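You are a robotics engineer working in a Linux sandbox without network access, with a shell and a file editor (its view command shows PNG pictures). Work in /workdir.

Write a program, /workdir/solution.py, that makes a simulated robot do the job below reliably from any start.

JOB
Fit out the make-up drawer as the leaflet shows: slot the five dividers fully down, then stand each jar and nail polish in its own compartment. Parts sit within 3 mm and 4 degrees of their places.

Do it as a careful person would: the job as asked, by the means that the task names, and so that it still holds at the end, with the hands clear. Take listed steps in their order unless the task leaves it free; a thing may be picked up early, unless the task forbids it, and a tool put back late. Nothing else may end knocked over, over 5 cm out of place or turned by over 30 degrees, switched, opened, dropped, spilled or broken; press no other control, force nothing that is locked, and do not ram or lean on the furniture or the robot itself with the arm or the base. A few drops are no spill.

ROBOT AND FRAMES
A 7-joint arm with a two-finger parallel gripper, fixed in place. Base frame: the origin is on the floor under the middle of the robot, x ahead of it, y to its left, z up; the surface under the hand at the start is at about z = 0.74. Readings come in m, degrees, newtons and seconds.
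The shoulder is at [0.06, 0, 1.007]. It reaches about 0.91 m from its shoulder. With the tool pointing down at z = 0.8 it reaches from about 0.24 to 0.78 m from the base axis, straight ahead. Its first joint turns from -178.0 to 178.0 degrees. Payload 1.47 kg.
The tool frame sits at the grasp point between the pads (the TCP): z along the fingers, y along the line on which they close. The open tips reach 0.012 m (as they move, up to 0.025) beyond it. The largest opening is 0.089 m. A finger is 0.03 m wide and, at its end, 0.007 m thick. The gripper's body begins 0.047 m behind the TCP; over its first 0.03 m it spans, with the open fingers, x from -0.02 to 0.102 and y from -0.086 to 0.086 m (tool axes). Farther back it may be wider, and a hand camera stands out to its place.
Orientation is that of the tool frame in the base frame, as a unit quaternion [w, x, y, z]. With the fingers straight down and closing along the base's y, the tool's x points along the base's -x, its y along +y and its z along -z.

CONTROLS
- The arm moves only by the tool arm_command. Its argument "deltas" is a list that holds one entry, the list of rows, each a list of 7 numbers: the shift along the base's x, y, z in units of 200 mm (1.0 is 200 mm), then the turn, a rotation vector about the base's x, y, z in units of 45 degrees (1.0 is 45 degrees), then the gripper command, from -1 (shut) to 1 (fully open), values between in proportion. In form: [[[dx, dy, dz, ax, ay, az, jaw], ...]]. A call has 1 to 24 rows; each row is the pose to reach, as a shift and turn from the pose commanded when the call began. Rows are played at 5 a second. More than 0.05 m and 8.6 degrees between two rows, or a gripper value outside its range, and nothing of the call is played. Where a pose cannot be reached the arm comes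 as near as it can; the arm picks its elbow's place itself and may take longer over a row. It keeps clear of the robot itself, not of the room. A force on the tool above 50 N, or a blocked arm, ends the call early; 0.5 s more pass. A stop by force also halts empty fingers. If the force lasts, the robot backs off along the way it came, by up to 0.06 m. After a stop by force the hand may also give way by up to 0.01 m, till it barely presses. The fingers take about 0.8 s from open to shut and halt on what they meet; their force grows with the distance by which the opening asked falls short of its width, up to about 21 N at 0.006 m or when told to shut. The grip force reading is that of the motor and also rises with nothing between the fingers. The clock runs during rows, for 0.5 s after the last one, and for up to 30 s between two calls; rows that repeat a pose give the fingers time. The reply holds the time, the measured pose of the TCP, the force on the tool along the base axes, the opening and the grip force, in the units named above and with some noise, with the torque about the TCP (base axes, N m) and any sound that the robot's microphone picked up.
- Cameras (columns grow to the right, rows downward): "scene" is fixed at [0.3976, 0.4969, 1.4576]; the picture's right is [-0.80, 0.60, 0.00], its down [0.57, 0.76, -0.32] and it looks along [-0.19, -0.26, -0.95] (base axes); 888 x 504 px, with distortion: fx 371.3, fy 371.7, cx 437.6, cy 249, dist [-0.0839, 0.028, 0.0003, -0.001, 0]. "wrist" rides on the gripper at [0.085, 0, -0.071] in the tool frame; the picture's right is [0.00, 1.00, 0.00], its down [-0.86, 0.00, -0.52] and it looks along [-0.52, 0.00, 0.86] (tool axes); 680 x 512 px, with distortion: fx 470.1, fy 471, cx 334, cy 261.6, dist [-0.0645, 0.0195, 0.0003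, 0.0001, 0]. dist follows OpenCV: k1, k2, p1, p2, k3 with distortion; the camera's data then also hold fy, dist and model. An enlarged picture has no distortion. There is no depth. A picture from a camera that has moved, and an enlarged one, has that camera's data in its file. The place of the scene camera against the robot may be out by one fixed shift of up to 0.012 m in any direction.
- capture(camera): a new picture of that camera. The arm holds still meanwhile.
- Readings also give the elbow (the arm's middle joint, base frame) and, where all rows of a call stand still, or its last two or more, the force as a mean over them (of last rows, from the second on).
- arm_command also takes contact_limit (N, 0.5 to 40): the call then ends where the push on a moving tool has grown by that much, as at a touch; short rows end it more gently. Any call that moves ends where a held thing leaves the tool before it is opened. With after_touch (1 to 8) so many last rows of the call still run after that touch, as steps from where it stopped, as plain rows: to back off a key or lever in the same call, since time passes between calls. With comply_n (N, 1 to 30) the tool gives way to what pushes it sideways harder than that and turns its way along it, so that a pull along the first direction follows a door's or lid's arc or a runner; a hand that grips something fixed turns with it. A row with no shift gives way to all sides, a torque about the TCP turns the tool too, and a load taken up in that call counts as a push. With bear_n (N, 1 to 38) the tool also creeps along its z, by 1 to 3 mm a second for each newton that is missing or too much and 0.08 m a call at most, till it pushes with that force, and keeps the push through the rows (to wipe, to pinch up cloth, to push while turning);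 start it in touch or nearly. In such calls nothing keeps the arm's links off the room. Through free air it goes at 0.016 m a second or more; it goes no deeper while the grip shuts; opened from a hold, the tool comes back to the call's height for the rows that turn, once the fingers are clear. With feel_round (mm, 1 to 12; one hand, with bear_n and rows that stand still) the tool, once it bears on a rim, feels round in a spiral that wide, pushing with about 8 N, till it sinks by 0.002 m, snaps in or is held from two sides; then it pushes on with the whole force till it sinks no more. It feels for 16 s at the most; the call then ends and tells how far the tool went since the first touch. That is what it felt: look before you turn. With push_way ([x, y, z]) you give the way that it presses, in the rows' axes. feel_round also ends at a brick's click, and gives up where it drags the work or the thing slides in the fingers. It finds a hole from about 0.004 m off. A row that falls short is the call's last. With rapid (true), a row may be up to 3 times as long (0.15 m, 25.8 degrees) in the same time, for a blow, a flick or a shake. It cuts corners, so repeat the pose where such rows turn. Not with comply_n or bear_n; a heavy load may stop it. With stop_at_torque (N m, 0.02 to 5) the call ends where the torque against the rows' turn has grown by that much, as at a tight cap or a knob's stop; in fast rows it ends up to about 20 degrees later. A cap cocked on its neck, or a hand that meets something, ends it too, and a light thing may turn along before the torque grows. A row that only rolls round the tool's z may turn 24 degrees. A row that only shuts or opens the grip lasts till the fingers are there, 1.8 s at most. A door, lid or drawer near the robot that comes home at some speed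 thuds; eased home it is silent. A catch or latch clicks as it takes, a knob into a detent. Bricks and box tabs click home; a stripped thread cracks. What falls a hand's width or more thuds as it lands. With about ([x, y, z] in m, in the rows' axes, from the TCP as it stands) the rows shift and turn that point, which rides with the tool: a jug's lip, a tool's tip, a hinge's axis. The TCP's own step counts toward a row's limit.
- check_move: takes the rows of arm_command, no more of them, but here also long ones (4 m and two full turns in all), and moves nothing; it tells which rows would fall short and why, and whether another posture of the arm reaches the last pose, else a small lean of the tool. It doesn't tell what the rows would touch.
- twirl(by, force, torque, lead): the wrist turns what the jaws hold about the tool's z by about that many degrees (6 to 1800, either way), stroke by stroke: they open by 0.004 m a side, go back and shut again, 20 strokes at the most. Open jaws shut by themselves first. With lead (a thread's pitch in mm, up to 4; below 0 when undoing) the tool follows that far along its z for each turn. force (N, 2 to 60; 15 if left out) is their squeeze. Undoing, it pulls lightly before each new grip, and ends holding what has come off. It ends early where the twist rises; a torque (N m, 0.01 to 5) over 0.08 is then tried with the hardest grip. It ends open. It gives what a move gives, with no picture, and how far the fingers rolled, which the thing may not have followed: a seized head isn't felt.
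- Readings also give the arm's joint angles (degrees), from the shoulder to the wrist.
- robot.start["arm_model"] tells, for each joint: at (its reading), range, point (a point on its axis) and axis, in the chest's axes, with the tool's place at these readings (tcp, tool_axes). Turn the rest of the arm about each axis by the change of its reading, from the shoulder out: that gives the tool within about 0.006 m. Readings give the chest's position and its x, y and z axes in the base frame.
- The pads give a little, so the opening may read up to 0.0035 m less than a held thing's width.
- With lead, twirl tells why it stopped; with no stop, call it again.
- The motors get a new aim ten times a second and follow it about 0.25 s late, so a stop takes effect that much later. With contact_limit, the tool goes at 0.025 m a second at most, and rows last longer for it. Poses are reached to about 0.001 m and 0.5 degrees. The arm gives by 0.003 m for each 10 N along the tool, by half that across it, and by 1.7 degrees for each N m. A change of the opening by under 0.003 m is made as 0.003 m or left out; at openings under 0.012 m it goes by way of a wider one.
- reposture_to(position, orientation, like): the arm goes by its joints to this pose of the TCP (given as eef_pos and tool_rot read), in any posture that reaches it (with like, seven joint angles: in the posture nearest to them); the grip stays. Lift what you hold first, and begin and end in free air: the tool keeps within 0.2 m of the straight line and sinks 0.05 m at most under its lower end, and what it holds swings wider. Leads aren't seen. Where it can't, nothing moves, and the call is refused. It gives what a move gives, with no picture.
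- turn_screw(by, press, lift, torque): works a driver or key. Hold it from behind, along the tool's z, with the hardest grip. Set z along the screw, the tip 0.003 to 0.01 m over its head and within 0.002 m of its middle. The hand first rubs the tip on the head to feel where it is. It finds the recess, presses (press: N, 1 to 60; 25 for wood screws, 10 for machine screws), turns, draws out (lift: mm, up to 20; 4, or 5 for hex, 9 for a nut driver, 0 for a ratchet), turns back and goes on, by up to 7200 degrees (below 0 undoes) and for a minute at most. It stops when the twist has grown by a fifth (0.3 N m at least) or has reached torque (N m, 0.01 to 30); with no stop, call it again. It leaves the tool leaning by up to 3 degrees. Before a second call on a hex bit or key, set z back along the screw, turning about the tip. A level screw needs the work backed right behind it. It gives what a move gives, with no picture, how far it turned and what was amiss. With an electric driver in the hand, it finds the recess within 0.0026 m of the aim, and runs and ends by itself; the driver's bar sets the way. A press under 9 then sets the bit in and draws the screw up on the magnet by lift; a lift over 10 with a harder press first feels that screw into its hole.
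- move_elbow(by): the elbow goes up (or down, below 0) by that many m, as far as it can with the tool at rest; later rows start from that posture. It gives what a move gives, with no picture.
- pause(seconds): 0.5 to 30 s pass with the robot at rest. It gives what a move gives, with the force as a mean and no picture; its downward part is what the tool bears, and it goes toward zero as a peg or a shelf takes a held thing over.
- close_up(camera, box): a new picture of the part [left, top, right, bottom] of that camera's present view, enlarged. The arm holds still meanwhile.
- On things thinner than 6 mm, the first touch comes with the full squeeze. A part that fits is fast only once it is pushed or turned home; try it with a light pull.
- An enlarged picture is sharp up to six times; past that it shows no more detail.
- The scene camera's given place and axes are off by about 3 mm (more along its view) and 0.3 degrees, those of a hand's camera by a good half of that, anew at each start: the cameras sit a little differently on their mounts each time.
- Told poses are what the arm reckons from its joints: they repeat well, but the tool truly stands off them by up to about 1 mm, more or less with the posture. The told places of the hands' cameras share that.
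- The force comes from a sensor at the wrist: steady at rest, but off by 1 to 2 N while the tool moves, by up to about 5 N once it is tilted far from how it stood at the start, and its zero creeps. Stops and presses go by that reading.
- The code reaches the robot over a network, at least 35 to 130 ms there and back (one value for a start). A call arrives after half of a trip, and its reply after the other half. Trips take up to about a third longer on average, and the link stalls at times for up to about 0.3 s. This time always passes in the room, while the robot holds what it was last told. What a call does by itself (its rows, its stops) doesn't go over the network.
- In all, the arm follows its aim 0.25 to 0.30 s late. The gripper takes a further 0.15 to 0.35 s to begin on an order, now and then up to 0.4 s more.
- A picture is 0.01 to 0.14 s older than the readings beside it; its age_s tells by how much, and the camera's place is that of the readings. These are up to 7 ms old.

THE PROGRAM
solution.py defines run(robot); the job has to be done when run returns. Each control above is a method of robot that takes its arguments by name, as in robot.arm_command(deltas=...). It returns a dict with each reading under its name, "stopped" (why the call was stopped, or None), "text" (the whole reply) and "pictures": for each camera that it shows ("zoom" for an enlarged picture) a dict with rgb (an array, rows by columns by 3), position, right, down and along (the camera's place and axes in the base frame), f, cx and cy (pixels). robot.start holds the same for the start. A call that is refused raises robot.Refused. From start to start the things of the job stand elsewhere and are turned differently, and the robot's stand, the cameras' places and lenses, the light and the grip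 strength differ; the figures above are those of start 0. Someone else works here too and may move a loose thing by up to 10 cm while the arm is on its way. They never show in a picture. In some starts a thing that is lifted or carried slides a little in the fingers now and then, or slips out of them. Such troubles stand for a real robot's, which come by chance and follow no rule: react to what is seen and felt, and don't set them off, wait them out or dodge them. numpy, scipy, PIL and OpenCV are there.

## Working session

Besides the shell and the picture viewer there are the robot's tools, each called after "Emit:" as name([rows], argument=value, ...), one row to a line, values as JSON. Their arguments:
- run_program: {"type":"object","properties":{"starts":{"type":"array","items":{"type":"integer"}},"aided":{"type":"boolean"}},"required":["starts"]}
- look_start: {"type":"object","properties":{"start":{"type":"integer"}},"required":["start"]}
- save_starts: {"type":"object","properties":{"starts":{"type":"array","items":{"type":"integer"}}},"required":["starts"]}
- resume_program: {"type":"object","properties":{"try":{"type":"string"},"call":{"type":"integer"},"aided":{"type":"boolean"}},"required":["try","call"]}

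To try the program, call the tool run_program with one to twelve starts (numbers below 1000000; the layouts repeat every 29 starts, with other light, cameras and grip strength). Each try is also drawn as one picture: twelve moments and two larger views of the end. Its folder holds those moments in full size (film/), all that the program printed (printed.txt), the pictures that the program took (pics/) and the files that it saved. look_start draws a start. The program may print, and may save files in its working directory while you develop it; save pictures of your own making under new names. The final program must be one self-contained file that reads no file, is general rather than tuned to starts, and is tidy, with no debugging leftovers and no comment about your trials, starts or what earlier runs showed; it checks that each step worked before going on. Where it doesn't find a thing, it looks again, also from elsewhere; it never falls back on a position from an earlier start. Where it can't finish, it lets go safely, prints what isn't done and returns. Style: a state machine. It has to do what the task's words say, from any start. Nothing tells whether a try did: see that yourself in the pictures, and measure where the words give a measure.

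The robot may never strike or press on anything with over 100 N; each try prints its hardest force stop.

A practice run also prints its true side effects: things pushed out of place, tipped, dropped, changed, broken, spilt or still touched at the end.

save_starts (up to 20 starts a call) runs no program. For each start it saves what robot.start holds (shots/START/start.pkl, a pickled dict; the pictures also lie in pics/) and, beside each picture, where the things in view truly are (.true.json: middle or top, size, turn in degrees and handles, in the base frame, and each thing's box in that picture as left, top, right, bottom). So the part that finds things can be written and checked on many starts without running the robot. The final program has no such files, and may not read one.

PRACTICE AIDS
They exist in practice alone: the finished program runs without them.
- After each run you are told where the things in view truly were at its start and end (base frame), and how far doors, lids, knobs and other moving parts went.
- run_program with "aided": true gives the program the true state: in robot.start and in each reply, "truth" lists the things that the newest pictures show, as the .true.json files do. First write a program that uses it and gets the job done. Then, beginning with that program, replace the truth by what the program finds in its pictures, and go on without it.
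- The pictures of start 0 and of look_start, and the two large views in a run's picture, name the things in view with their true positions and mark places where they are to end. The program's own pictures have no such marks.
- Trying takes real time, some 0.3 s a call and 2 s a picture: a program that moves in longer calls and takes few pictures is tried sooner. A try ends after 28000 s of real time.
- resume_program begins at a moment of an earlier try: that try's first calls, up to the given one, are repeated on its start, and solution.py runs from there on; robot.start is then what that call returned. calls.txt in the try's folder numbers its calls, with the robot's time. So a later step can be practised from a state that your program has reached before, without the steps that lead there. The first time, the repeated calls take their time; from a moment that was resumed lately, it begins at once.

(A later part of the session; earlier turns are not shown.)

```bash
cd /workdir; cat dev/src/p1_base.py dev/src/p2_vision.py
```

```text
"""Fit out the make-up drawer: five dividers, then the jars, then the nail polishes.

Everything is found by fitting models of the parts to pictures. The job is a state
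machine (class Job); each state checks its result and names the state that follows.
Lengths are in metres, angles in radians, poses are 4 x 4 matrices in the base frame.
"""
from dataclasses import dataclass, field, replace
from functools import cached_property, lru_cache
from itertools import combinations, islice, product

import cv2
import numpy as np
from scipy.optimize import least_squares, linear_sum_assignment
from scipy.spatial.transform import Rotation

DEG = np.pi / 180
UP = np.array([0.0, 0.0, 1.0])


# ---------------------------------------------------------------- geometry

def unit(v):
    v = np.asarray(v, float)
    return v / np.maximum(np.linalg.norm(v, axis=-1, keepdims=True), 1e-12)


def wrap(angle):
    return (angle + np.pi) % (2 * np.pi) - np.pi


def turn(vector):
    return cv2.Rodrigues(np.asarray(vector, float))[0]


def turn_vector(matrix):
    return Rotation.from_matrix(matrix).as_rotvec()


def make_pose(place=(0, 0, 0), axes=np.eye(3)):
    pose = np.eye(4)
    pose[:3, :3], pose[:3, 3] = axes, place
    return pose


def level_pose(place, yaw):
    return make_pose(place, turn(UP * yaw))


def axes_from(x, z):
    """Axes with the given z, and with x as near as it can be to the given one."""
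    z = unit(z)
    x = unit(x - z * (np.asarray(x) @ z))
    return np.column_stack([x, np.cross(z, x), z])


def apply(pose, points):
    return np.asarray(points, float) @ pose[:3, :3].T + pose[:3, 3]


def invert(pose):
    return make_pose(-pose[:3, :3].T @ pose[:3, 3], pose[:3, :3].T)


def nudge(pose, change):
    """The pose shifted by change[:3] and turned by change[3:], in its own axes."""
    return pose @ make_pose(change[:3], turn(change[3:]))


def shifted(pose, shift):
    return make_pose(pose[:3, 3] + shift, pose[:3, :3])


HALF_TURN = level_pose((0, 0, 0), np.pi)
EITHER_WAY = (np.eye(4), HALF_TURN)
UPSIDE_DOWN = make_pose(axes=turn((np.pi, 0, 0)))


def yaw_of(pose):
    return np.arctan2(pose[1, 0], pose[0, 0])


def tilt_of(pose):
    return np.arccos(np.clip(pose[2, 2], -1, 1))


def gap(a, b):
    """Distance and angle between two poses."""
    return (np.linalg.norm(a[:3, 3] - b[:3, 3]),
            np.linalg.norm(turn_vector(a[:3, :3].T @ b[:3, :3])))


def heading(yaw):
    return np.array([np.cos(yaw), np.sin(yaw), 0.0])


# ---------------------------------------------------------------- the parts

TABLE_Z = 0.740
BOARD_Z = 0.749
BOARD_HALF = (0.350, 0.180)

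# The drawer's frame: under the middle of its inside, x to the right, y to the back.
INSIDE_HALF = (0.132, 0.097)
WALL, LINER, SLOT = 0.012, 0.004, 0.005
FLOOR_TOP, LINER_TOP, WALL_TOP, FRONT_TOP = 0.006, 0.050, 0.068, 0.078
SLOTS_X = (-0.065, 0.0, 0.065)
SLOTS_Y = (-0.032, 0.032)
COMPARTMENTS = list(product((-0.0975, -0.0325, 0.0325, 0.0975), (-0.0635, 0.0, 0.0635)))

DIVIDER_LENGTH = {'long': 0.263, 'short': 0.193}
DIVIDER_HEIGHT, DIVIDER_THICK, CHAMFER = 0.040, 0.004, 0.002
NOTCHES = {'long': (1, SLOTS_X), 'short': (-1, SLOTS_Y)}  # from above, from below
RACK = (('long', -0.325), ('long', -0.291),
        ('short', -0.257), ('short', -0.223), ('short', -0.189))

# Turned things: rings (height, radius) of the coloured body, then of the black cap.
SHAPES = {'jar': (((0.0, 0.0238), (0.001, 0.0245), (0.055, 0.0245), (0.056, 0.0235)),),
          'nail polish': (((0.0005, 0.0176), (0.0015, 0.0179), (0.0255, 0.0179), (0.032, 0.009)),
                          ((0.032, 0.0081), (0.060, 0.0081), (0.061, 0.0073)))}
GLOSS = {'jar': 0.0, 'nail polish': 0.0008}  # how near its outline a body shows no colour
GROOVE_Z = 0.037
ITEMS = (('pink', 'jar'), ('yellow', 'jar'), ('blue', 'jar'),
         ('teal', 'nail polish'), ('purple', 'nail polish'), ('red', 'nail polish'))

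WHITE, WOOD, GREEN, OTHER = range(4)


@dataclass(eq=False)
class Body:
    """A rigid thing made of boxes: rows of low corner, high corner and material."""
    boxes: np.ndarray
    pose: np.ndarray

    def at(self, pose):
        return replace(self, pose=pose)

    def hit(self, eye, rays):
        """How far each ray goes until it meets the thing, and the material there."""
        origin, local = apply(invert(self.pose), eye), rays @ self.pose[:3, :3]
        inverse = 1 / np.where(abs(local) < 1e-9, 1e-9, local)[:, None]
        a, b = (self.boxes[:, :3] - origin) * inverse, (self.boxes[:, 3:6] - origin) * inverse
        enter, leave = np.minimum(a, b).max(2), np.maximum(a, b).min(2)
        enter[(enter > leave) | (enter < 0)] = np.inf
        return enter.min(1), self.boxes[enter.argmin(1), 6]

    def distance(self, points):
        """The least distance of some points from the thing."""
        local = apply(invert(self.pose), points)
        apart = np.maximum(self.boxes[:, :3] - local.max(0), local.min(0) - self.boxes[:, 3:6]).max(1)
        boxes = self.boxes[apart <= max(0.03, apart.min())]
        beyond = np.maximum(boxes[:, :3] - local[:, None], local[:, None] - boxes[:, 3:6])
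        return (np.linalg.norm(np.maximum(beyond, 0), axis=2) + np.minimum(beyond.max(2), 0)).min()


@dataclass(eq=False)
class Turned:
    """A jar or a nail polish. Its frame lies in the middle of its foot, with z along its axis."""
    colour: str
    kind: str
    pose: np.ndarray

    def at(self, pose):
        return replace(self, pose=pose)

    @property
    def cylinders(self):
        """Low end, high end and radius of the body and of the cap."""
        return [(rings[0][0], rings[-1][0], rings[1][1]) for rings in SHAPES[self.kind]]

    @property
    def middle(self):
        return apply(self.pose, UP * self.cylinders[0][1] / 2)

    def hit(self, eye, rays):
        origin, local = apply(invert(self.pose), eye), rays @ self.pose[:3, :3] + 1e-9
        slope = (local[:, :2] ** 2).sum(1)
        nearest = -(local[:, :2] @ origin[:2]) / slope
        distance = np.full(len(rays), np.inf)
        for low, high, radius in self.cylinders:
            square = nearest ** 2 - (origin[:2] @ origin[:2] - (radius + 0.002) ** 2) / slope
            half = np.sqrt(np.maximum(square, 0))
            ends = np.sort((np.array([[low], [high + 0.002]]) - origin[2]) / local[:, 2], axis=0)
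            enter, leave = np.maximum(nearest - half, ends[0]), np.minimum(nearest + half, ends[1])
            distance = np.minimum(distance, np.where((enter < leave) & (enter > 0), enter, np.inf))
        return distance, np.full(len(rays), OTHER)

    def distance(self, points):
        x, y, z = apply(invert(self.pose), points).T
        beyond = np.array([(np.hypot(x, y) - radius, np.maximum(low - z, z - high))
                           for low, high, radius in self.cylinders])
        return (np.linalg.norm(np.maximum(beyond, 0), axis=1) + np.minimum(beyond.max(1), 0)).min()


@lru_cache(maxsize=None)
def ring_points(rings, count=48):
    return np.array([radius * heading(angle) + z * UP for z, radius in rings
                     for angle in np.arange(count) * 2 * np.pi / count])


def corners(low, high):
    return np.array(list(product(*zip(low, high))), float)


def box_skin(low, high, spacing):
    counts = np.ceil(np.subtract(high, low) / spacing).astype(int) + 1
    points = np.array(list(product(*map(np.linspace, low, high, counts))))
    return points[(np.isclose(points, low) | np.isclose(points, high)).any(1)]


def drawer_boxes():
    a, b = INSIDE_HALF
    boxes = [(-a, -b, 0, a, b, FLOOR_TOP, WHITE),
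             (-a - WALL, -b, 0, -a, b + WALL, WALL_TOP, WHITE),
             (a, -b, 0, a + WALL, b + WALL, WALL_TOP, WHITE),
             (-a, b, 0, a, b + WALL, WALL_TOP, WHITE),
             (-0.152, -b - WALL, 0, 0.152, -b, FRONT_TOP, WHITE),
             (-0.013, -b - WALL - 0.025, 0.026, 0.013, -b - WALL, 0.052, OTHER)]
    for y, (x0, x1) in product((-b, b - LINER), between_slots(a, SLOTS_X)):
        boxes.append((x0, y, FLOOR_TOP, x1, y + LINER, LINER_TOP, WOOD))
    for x, (y0, y1) in product((-a, a - LINER), between_slots(b, SLOTS_Y)):
        boxes.append((x, y0, FLOOR_TOP, x + LINER, y1, LINER_TOP, WOOD))
    return np.array(boxes)


def between_slots(half, slots):
    ends = [-half] + [s + side * SLOT / 2 for s in slots for side in (-1, 1)] + [half]
    return list(zip(ends[::2], ends[1::2]))


def divider_boxes(kind):
    """A divider about its middle, with x along it and z up."""
    a, t, h = DIVIDER_LENGTH[kind] / 2, DIVIDER_THICK / 2, DIVIDER_HEIGHT / 2
    way, slots = NOTCHES[kind]
    spans = [(-a + CHAMFER, a - CHAMFER, 0, -h), (-a, a, 0, -h + CHAMFER)]
    for x0, x1 in between_slots(a, slots):
        spans += [(x0, x1, 0, h - CHAMFER), (x0 + CHAMFER, x1 - CHAMFER, 0, h)]
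    return np.array([(x0, -t, min(way * z0, way * z1), x1, t, max(way * z0, way * z1), WOOD)
                     for x0, x1, z0, z1 in spans])


def board_boxes():
    a, b = BOARD_HALF
    boxes = [(-a, -b, TABLE_Z - BOARD_Z, a, b, 0, GREEN)]
    for (kind, x), side in product(RACK, (-1, 1)):
        y = side * (DIVIDER_LENGTH[kind] / 2 - 0.034)
        boxes.append((x - 0.009, y - 0.009, 0, x + 0.009, y + 0.009, 0.014, OTHER))
    return np.array(boxes)


def rack_pose(x):
    """Where a divider stands in its rack, in the board's frame."""
    return level_pose((x, 0, DIVIDER_HEIGHT / 2), np.pi / 2)


def slot_poses(kind):
    """Where the dividers of a kind belong, in the drawer's frame."""
    z = FLOOR_TOP + DIVIDER_HEIGHT / 2
    if kind == 'long':
        return [level_pose((0, y, z), 0) for y in SLOTS_Y]
    return [level_pose((x, 0, z), np.pi / 2) for x in SLOTS_X]


def placed_boxes(boxes, pose):
    """Boxes carried over by a pose that turns them by right angles."""
    a, b = apply(pose, boxes[:, :3]), apply(pose, boxes[:, 3:6])
    return np.column_stack([np.minimum(a, b), np.maximum(a, b), boxes[:, 6]])


# ---------------------------------------------------------------- pictures

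# Hue (degrees), its tolerance, and the range of saturation.
COLOURS = {'pink': (347, 20, 0.17, 0.56), 'blue': (213, 15, 0.38, 1.1),
           'yellow': (52, 11, 0.42, 1.1), 'red': (358, 14, 0.56, 1.1),
           'purple': (270, 26, 0.33, 1.1), 'teal': (174, 22, 0.47, 1.1),
           WOOD: (33, 14, 0.50, 1.5), GREEN: (150, 55, 0.09, 0.48)}

# Mixes of red, green and blue that are higher on the first material than on the second.
CONTRAST = {(WHITE, WOOD): (-0.45, 0, 1), (WHITE, GREEN): (1, -0.6, 0), (WOOD, GREEN): (1, -1, 0)}


def ramp(value, middle, width):
    return np.clip((value - middle) / width + 0.5, 0, 1)


def white_balance(picture):
    """Gains for red, green and blue that make the brightest parts of a picture grey."""
    colours = cv2.blur(picture['rgb'].astype(np.float32), (5, 5))[::4, ::4].reshape(-1, 3)
    colours = colours[colours.max(1) < 250]
    white = np.median(colours[colours.min(1) >= np.percentile(colours.min(1), 90)], axis=0)
    return np.minimum(white.max() / white, 1.15)


class View:
    """A picture freed of distortion, with its camera. `hidden` marks pixels of no use."""
    BORDER = 20

    def __init__(self, picture, gains):
        f, cx, cy = picture['f'], picture['cx'], picture['cy']
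        lens = np.array([[f, 0, cx], [0, picture.get('fy', f), cy], [0, 0, 1]])
        self.f, self.centre = f, np.array([cx, cy]) + self.BORDER
        flat = np.array([[f, 0, self.centre[0]], [0, f, self.centre[1]], [0, 0, 1]])
        height, width = picture['rgb'].shape[:2]
        self.size = (width + 2 * self.BORDER, height + 2 * self.BORDER)
        x, y = cv2.initUndistortRectifyMap(lens, np.array(picture.get('dist', np.zeros(5)), float),
                                           None, flat, self.size, cv2.CV_32FC1)
        self.rgb = cv2.remap((picture['rgb'] * gains).astype(np.float32), x, y, cv2.INTER_CUBIC,
                             borderMode=cv2.BORDER_REPLICATE).clip(0, 255)
        self.hidden = ((x < 1) | (y < 1) | (x > width - 2) | (y > height - 2)).astype(np.uint8)
        left, _, right = np.linalg.svd(np.column_stack([picture[k] for k in ('right', 'down', 'along')]))
        self.told = make_pose(picture['position'], left @ right)
        self.pose = self.told
        self._maps = {}

    def correct(self, mounting):
        self.pose = nudge(self.told, mounting)

    @property
    def eye(self):
        return self.pose[:3, 3]

    def project(self, points):
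        seen = (points - self.eye) @ self.pose[:3, :3]
        return seen[..., :2] / np.maximum(seen[..., 2:], 1e-3) * self.f + self.centre

    def rays(self, pixels):
        flat = (np.asarray(pixels, float) - self.centre) / self.f
        return unit(np.concatenate([flat, np.ones_like(flat[..., :1])], -1) @ self.pose[:3, :3].T)

    def on_level(self, pixels, z):
        rays = self.rays(pixels)
        return self.eye + rays * (z - self.eye[2]) / np.minimum(rays[..., 2:], -1e-3)

    @staticmethod
    def sample(image, pixels, outside=0.0):
        grid = pixels.reshape(pixels.shape[0], -1, 2).astype(np.float32)
        values = cv2.remap(image, grid, None, cv2.INTER_LINEAR, borderValue=(outside,) * 3)
        return values.reshape(pixels.shape[:-1] + image.shape[2:])

    def shows(self, pixels):
        return self.sample(self.hidden, pixels, 1) == 0

    def outline(self, points):
        """The convex outline of some points in the picture."""
        return cv2.convexHull(self.project(points).clip(-2e4, 2e4).astype(np.float32))[:, 0]

    def hide(self, points):
        cv2.fillConvexPoly(self.hidden, self.outline(points).round().astype(np.int32), 1)

    @cached_property
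    def hsv(self):
        return cv2.split(cv2.cvtColor(cv2.GaussianBlur(self.rgb, (0, 0), 0.8) / 255, cv2.COLOR_RGB2HSV))

    @cached_property
    def darkness(self):
        return -0.6 * np.log(cv2.GaussianBlur(self.rgb, (0, 0), 0.6).max(2) + 12)

    def likeness(self, colour):
        """How much each pixel looks like a colour or a material, from 0 to 1."""
        if colour not in self._maps:
            hue, saturation, value = self.hsv
            if colour == WHITE:
                like = ramp(-saturation, -0.30, 0.12) * ramp(value, 0.45, 0.6) * (1 - self.likeness(GREEN))
            else:
                middle, tolerance, low, high = COLOURS[colour]
                if colour == WOOD:  # light makes wood paler, and shade makes white browner
                    saturation = saturation + 0.28 * value
                off = abs((hue - middle + 180) % 360 - 180)
                like = (ramp(-off, -tolerance, 6) * ramp(saturation, low, 0.08)
                        * ramp(-saturation, -high, 0.08) * ramp(value, 0.08, 0.05))
            self._maps[colour] = like.astype(np.float32)
        return self._maps[colour]


# ---------------------------------------------------------------- fitting models to pictures

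def cast(eye, rays, things, ground):
    """The material that each ray meets first, and how far away."""
    material = np.full(len(rays), ground)
    distance = (TABLE_Z - eye[2]) / np.minimum(rays[:, 2], -1e-3)
    for thing in things:
        far, kind = thing.hit(eye, rays)
        nearer = far < distance
        material[nearer], distance[nearer] = kind[nearer], far[nearer]
    return material, distance


def search_level(view, start, pattern, reach, yaws, step):
    """Try a grid of level poses round `start`; return the best and its score (0 to 1).

    pattern(pose) lists pairs of an image and the points where that image should be bright."""
    span = np.arange(-reach, reach + step / 2, step)
    shifts = np.array([(x, y, 0) for x, y in product(span, span) if np.hypot(x, y) <= reach + step / 2])
    moved = (shifts @ view.pose[:3, :3]).astype(np.float32)
    best = (start, 0.0)
    for yaw in yaws:
        pose, scores = start @ level_pose((0, 0, 0), yaw), []
        for image, points in pattern(pose):
            spots = ((points - view.eye) @ view.pose[:3, :3]).astype(np.float32) + moved[:, None]
            pixels = spots[..., :2] / np.maximum(spots[..., 2:], 1e-3) * view.f + view.centre
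            scores.append(view.sample(image, pixels, 0.35).mean(1))
        score = np.mean(scores, 0)
        if score.max() > best[1]:
            best = (shifted(pose, shifts[score.argmax()]), float(score.max()))
    return best


def search_body(view, body, reach, yaws, step, ground):
    """search_level for a thing made of boxes, by the colours of its materials."""
    low, high = body.boxes[:, :3].min(0), body.boxes[:, 3:6].max(0)
    margin = np.array([0.03, 0.03, 0])
    aims = np.random.default_rng(0).uniform(low - margin, high + margin, (2000, 3))
    blur = max(0.5, 0.4 * step * view.f / np.linalg.norm(body.pose[:3, 3] - view.eye))
    images = {m: cv2.GaussianBlur(np.where(view.hidden, np.float32(0.35), view.likeness(m)), (0, 0), blur)
              for m in (WHITE, WOOD, GREEN)}

    def pattern(pose):
        rays = unit(apply(pose, aims) - view.eye)
        material, distance = cast(view.eye, rays, [body.at(pose)], ground)
        points = view.eye + rays * distance[:, None]
        return [(image, points[material == m][:160]) for m, image in images.items() if (material == m).sum() > 10]
    return search_level(view, body.pose, pattern, reach, yaws, step)


def seek_body(view, body, reach, yaw_reach, ground=GREEN):
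    """search_body from coarse to fine."""
    step, yaw_step = np.clip(reach / 12, 0.004, 0.014), min(10 * DEG, yaw_reach / 3)
    pose, _ = search_body(view, body, reach, np.arange(-yaw_reach, yaw_reach * 1.01, yaw_step), step, ground)
    pose, _ = search_body(view, body.at(pose), 2 * step, np.linspace(-1, 1, 7) * yaw_step, step / 2.5, ground)
    return search_body(view, body.at(pose), 0.005, np.linspace(-1.5, 1.5, 7) * DEG, 0.001, ground)


def seek_drawer(view):
    """Search all of the arm's range that a view shows for the drawer, its front toward the robot."""
    best = (None, 0.0)
    for azimuth in np.arange(-180, 180, 30) * DEG:
        seed = level_pose(0.57 * heading(azimuth) + BOARD_Z * UP, azimuth - np.pi / 2)
        if view.shows(view.project(apply(seed, [(0, 0, 0), (0, 0.15, 0), (0, -0.15, 0)]))).any():
            best = max(best, seek_body(view, Body(drawer_boxes(), seed), 0.24, 90 * DEG), key=lambda b: b[1])
    pose, score = best
    if pose is not None and pose[:2, 1] @ pose[:2, 3] < 0:
        pose = pose @ level_pose((0, 0, 0), np.pi)
    return pose, score


@lru_cache(maxsize=32)
def edge_points(boxes, spacing=0.006):
    """Points along the edges of the boxes, the edges' directions, and weights."""
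    boxes, points, ways, weights = np.array(boxes), [], [], []
    for box, axis in product(boxes[boxes[:, 6] != OTHER], range(3)):
        length = box[3 + axis] - box[axis]
        if length > 0.012:
            along, weight = np.linspace(0.004, length - 0.004, int(length / spacing)), 1.0
        elif axis == 1 and np.all(boxes[:, 6] == WOOD):
            along, weight = [length / 2], 2.0
        else:
            continue
        for t, corner in product(along, product((0, 1), repeat=2)):
            share = np.insert(np.array(corner, float), axis, t / length)
            points.append(box[:3] + share * (box[3:6] - box[:3]))
            ways.append(np.eye(3)[axis])
            weights.append(weight)
    return np.array(points), np.array(ways), np.array(weights)


def profiles(view, image, pixels, normals, reach):
    """An image's values on short lines across an outline, at half-pixel steps."""
    steps = np.arange(-reach - 1, reach + 1.01, 0.5)
    along = normals[:, ::-1] * (1, -1)
    grid = (pixels[:, None, None] + normals[:, None, None] * steps[:, None, None]
            + along[:, None, None] * np.array([-1.5, -0.5, 0.5, 1.5])[:, None])
    return view.sample(image, grid).mean(2), steps


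def steepest(values, steps):
    """Where each profile rises most, and how much; nothing if that is at one of its ends."""
    rise = values[:, 4:] - values[:, :-4] + values[:, 3:-1] - values[:, 1:-3]
    rows, peak = np.arange(len(rise)), rise.argmax(1)
    inner = np.clip(peak, 1, rise.shape[1] - 2)
    a, b, c = rise[rows, inner - 1], rise[rows, inner], rise[rows, inner + 1]
    place = steps[2:-2][inner] + np.clip(0.25 * (a - c) / np.minimum(a - 2 * b + c, -1e-6), -0.5, 0.5)
    return place, np.where(peak == inner, b, 0.0)


@dataclass
class Marks:
    """Edge points of a model, each with the spot and normal found for it in a view."""
    view: View
    points: np.ndarray
    pixels: np.ndarray
    normals: np.ndarray
    weights: np.ndarray
    expected: int
    slack: float = 1.5

    def misses(self, pose):
        return ((self.view.project(apply(pose, self.points)) - self.pixels) * self.normals).sum(1)


def box_marks(view, body, others, reach):
    """Look for the edges of a thing made of boxes where it stands out against another material."""
    points, ways, weights = edge_points(tuple(map(tuple, body.boxes)))
    world = apply(body.pose, points)
    pixels = view.project(world)
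    along = view.project(apply(body.pose, points + ways * 0.001)) - pixels
    normals = unit(along)[:, ::-1] * (-1, 1)
    keep = ((np.linalg.norm(along, axis=1) > 0.25) & view.shows(pixels + normals * (reach + 2))
            & view.shows(pixels - normals * (reach + 2)))
    sides = {}
    for offset in (-0.3, 0.3, -2.5, 2.5):
        rays = view.rays(pixels[keep] + normals[keep] * offset)
        material, distance = np.full(len(keep), OTHER), np.zeros(len(keep))
        material[keep], distance[keep] = cast(view.eye, rays, [body, *others], WHITE)
        sides[offset] = material, distance
        keep &= material != OTHER
        if offset == 0.3:
            depth = np.minimum(distance, sides[-0.3][1]) - np.linalg.norm(world - view.eye, axis=1)
            keep &= (material != sides[-0.3][0]) & (abs(depth) < 0.002) & (abs(distance - sides[-0.3][1]) > 0.003)
        elif abs(offset) > 1:
            keep &= material == sides[np.sign(offset) * 0.3][0]
    points, pixels, normals, weights = points[keep], pixels[keep], normals[keep], weights[keep]
    if not keep.any():
        return Marks(view, points, pixels, normals, weights, 0)
    mixes = np.array([CONTRAST[b, a] if (b, a) in CONTRAST else -np.array(CONTRAST[a, b])
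                      for a, b in zip(sides[-0.3][0][keep], sides[0.3][0][keep])])
    colours, steps = profiles(view, view.rgb, pixels, normals, reach)
    place, rise = steepest((colours * mixes[:, None]).sum(2), steps)
    found = rise > 10
    pixels = pixels + normals * place[:, None]
    return Marks(view, points[found], pixels[found], normals[found], weights[found], len(found))


def outline_points(view, pose, rings, count):
    """Points of a turned part that make its outline in a view, their pixels and inward normals."""
    points = ring_points(rings)
    pixels = view.project(apply(pose, points))
    loop = cv2.convexHull(pixels.astype(np.float32), returnPoints=False)[:, 0]
    loop = np.append(loop, loop[0])
    sides = np.diff(pixels[loop], axis=0)
    run = np.concatenate([[0], np.cumsum(np.linalg.norm(sides, axis=1))])
    at = np.linspace(0, run[-1], count, endpoint=False)
    points = np.column_stack([np.interp(at, run, column) for column in points[loop].T])
    normals = unit(sides)[np.searchsorted(run, at, 'right') - 1][:, ::-1] * (-1, 1)
    return points, view.project(apply(pose, points)), normals


def in_sight(view, item, points, normals, others, cover):
    """Which points of an item's edge are hidden neither by other things nor by the rings `cover`."""
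    world = apply(item.pose, points)
    pixels = view.project(world)
    keep = view.shows(pixels + normals * 3) & view.shows(pixels - normals * 3)
    for offset in (-1.5, 1.5):
        distance = cast(view.eye, view.rays(pixels + normals * offset), others, OTHER)[1]
        keep &= distance > np.linalg.norm(world - view.eye, axis=1) - 0.008
    if cover:
        outline = view.outline(apply(item.pose, ring_points(cover)))
        keep &= [cv2.pointPolygonTest(outline, tuple(p), True) < -2.5 for p in pixels.tolist()]
    return keep


def outline_marks(view, item, others, reach):
    """Look for the outline of an item's coloured body and of its black cap."""
    parts, found, expected = SHAPES[item.kind], [], 0
    from_top = apply(invert(item.pose), view.eye)[2] > parts[0][-1][0]
    for index, rings in enumerate(parts):
        rings = rings if index else tuple((z, radius - GLOSS[item.kind]) for z, radius in rings)
        points, pixels, normals = outline_points(view, item.pose, rings, 36 if index else 60)
        cover = parts[1 - index] if len(parts) > 1 and not (index and from_top) else None
        keep = in_sight(view, item, points, normals, others, cover)
        if keep.any():
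            points, pixels, normals = points[keep], pixels[keep], normals[keep]
            image = view.darkness if index else view.likeness(item.colour)
            place, rise = steepest(*profiles(view, image, pixels, normals, reach))
            pixels = pixels + normals * place[:, None]
            good = (rise > 0.3) & view.shows(pixels - normals * 2)
            found.append(np.column_stack([points, pixels, normals, np.full(len(good), 1 - index / 2)])[good])
            expected += len(good)
    rows = np.vstack(found or [np.zeros((0, 8))])
    return Marks(view, rows[:, :3], rows[:, 3:5], rows[:, 5:7], rows[:, 7], expected, 2.2)


def rim_marks(view, item, others, reach):
    """Look for the upper rim of a standing item's body, which is sharper than its outline."""
    body, *cap = SHAPES[item.kind]
    points = ring_points((body[-2],))
    pixels = view.project(apply(item.pose, points))
    normals = unit(np.roll(pixels, -1, 0) - np.roll(pixels, 1, 0))[:, ::-1] * (-1, 1)
    keep = in_sight(view, item, points, normals, others, cap and cap[0])
    colours, steps = profiles(view, np.sqrt(view.rgb), pixels, normals, reach)
    mixes = unit(colours[:, -2:].mean(1) - colours[:, :2].mean(1))
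    place, rise = steepest((colours * mixes[:, None]).sum(2), steps)
    found = keep & (rise > 1)
    pixels = pixels + normals * place[:, None]
    return Marks(view, points[found], pixels[found], normals[found], np.ones(found.sum()), keep.sum())


@dataclass
class Fit:
    """A fitted pose, the share and number of edge points that bear it out, and its uncertainty."""
    pose: np.ndarray
    support: float = 0.0
    count: int = 0
    sigma: np.ndarray = field(default_factory=lambda: np.ones(6))
    marks: list = field(default_factory=list)


def solve(misses, start, spread, scale):
    """Robust least squares with a prior round zero. Returns the values and their uncertainty."""
    def terms(x):
        r = misses(x * spread) / scale
        return np.concatenate([np.sign(r) * np.sqrt(np.log1p(r * r)), x])
    result = least_squares(terms, start / spread, method='lm', max_nfev=30 * len(start))
    return result.x * spread, np.sqrt(np.diag(np.linalg.inv(result.jac.T @ result.jac))) * spread


def fit_thing(views, thing, spread, others=(), reaches=(7, 4, 2.5, 2), find_marks=None):
    """Fit a thing's edges to the views; `spread` tells how far each part of its pose may be off."""
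    find_marks = find_marks or (box_marks if isinstance(thing, Body) else outline_marks)
    spread, change = np.array(spread), np.zeros(6)
    for reach in reaches:
        guess = thing.at(nudge(thing.pose, change))
        marks = [find_marks(view, guess, others, reach) for view in views]
        if sum(len(m.points) for m in marks) < 12:
            return Fit(thing.pose)

        def misses(change):
            pose = nudge(thing.pose, change)
            return np.concatenate([m.misses(pose) * m.weights for m in marks])
        change, sigma = solve(misses, change, spread, max(0.7, reach / 3))
    pose = nudge(thing.pose, change)
    count = int(sum((abs(m.misses(pose)) < m.slack).sum() for m in marks))
    return Fit(pose, count / sum(m.expected for m in marks), count, sigma, marks)


def calibrate(fits):
    """The hand camera's error of mounting, from fits of a level body in several views."""
    groups, anchors = [], []
    for fit in fits:
        if not anchors or gap(fit.pose, anchors[-1])[0] > 0.012 or gap(fit.pose, anchors[-1])[1] > 1.5 * DEG:
            anchors.append(level_pose((*fit.pose[:2, 3], BOARD_Z), yaw_of(fit.pose)))
        groups.append(len(anchors) - 1)
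    spread = np.concatenate([[0.002] * 3, [0.2 * DEG] * 3, [0.01, 0.01, 0.02] * len(anchors),
                             [0.0002] * 3 * len(fits)])

    def misses(x):
        places = x[6:6 + 3 * len(anchors)].reshape(-1, 3)
        slack = x[6 + 3 * len(anchors):].reshape(-1, 3)
        terms = []
        for fit, group, shift in zip(fits, groups, slack):
            marks = fit.marks[0]
            marks.view.correct(x[:6])
            pose = anchors[group] @ level_pose((*places[group, :2], 0), places[group, 2])
            terms.append(marks.misses(shifted(pose, shift)))
        return np.concatenate(terms)
    return solve(misses, np.zeros(len(spread)), spread, 1.0)[0][:6]
```

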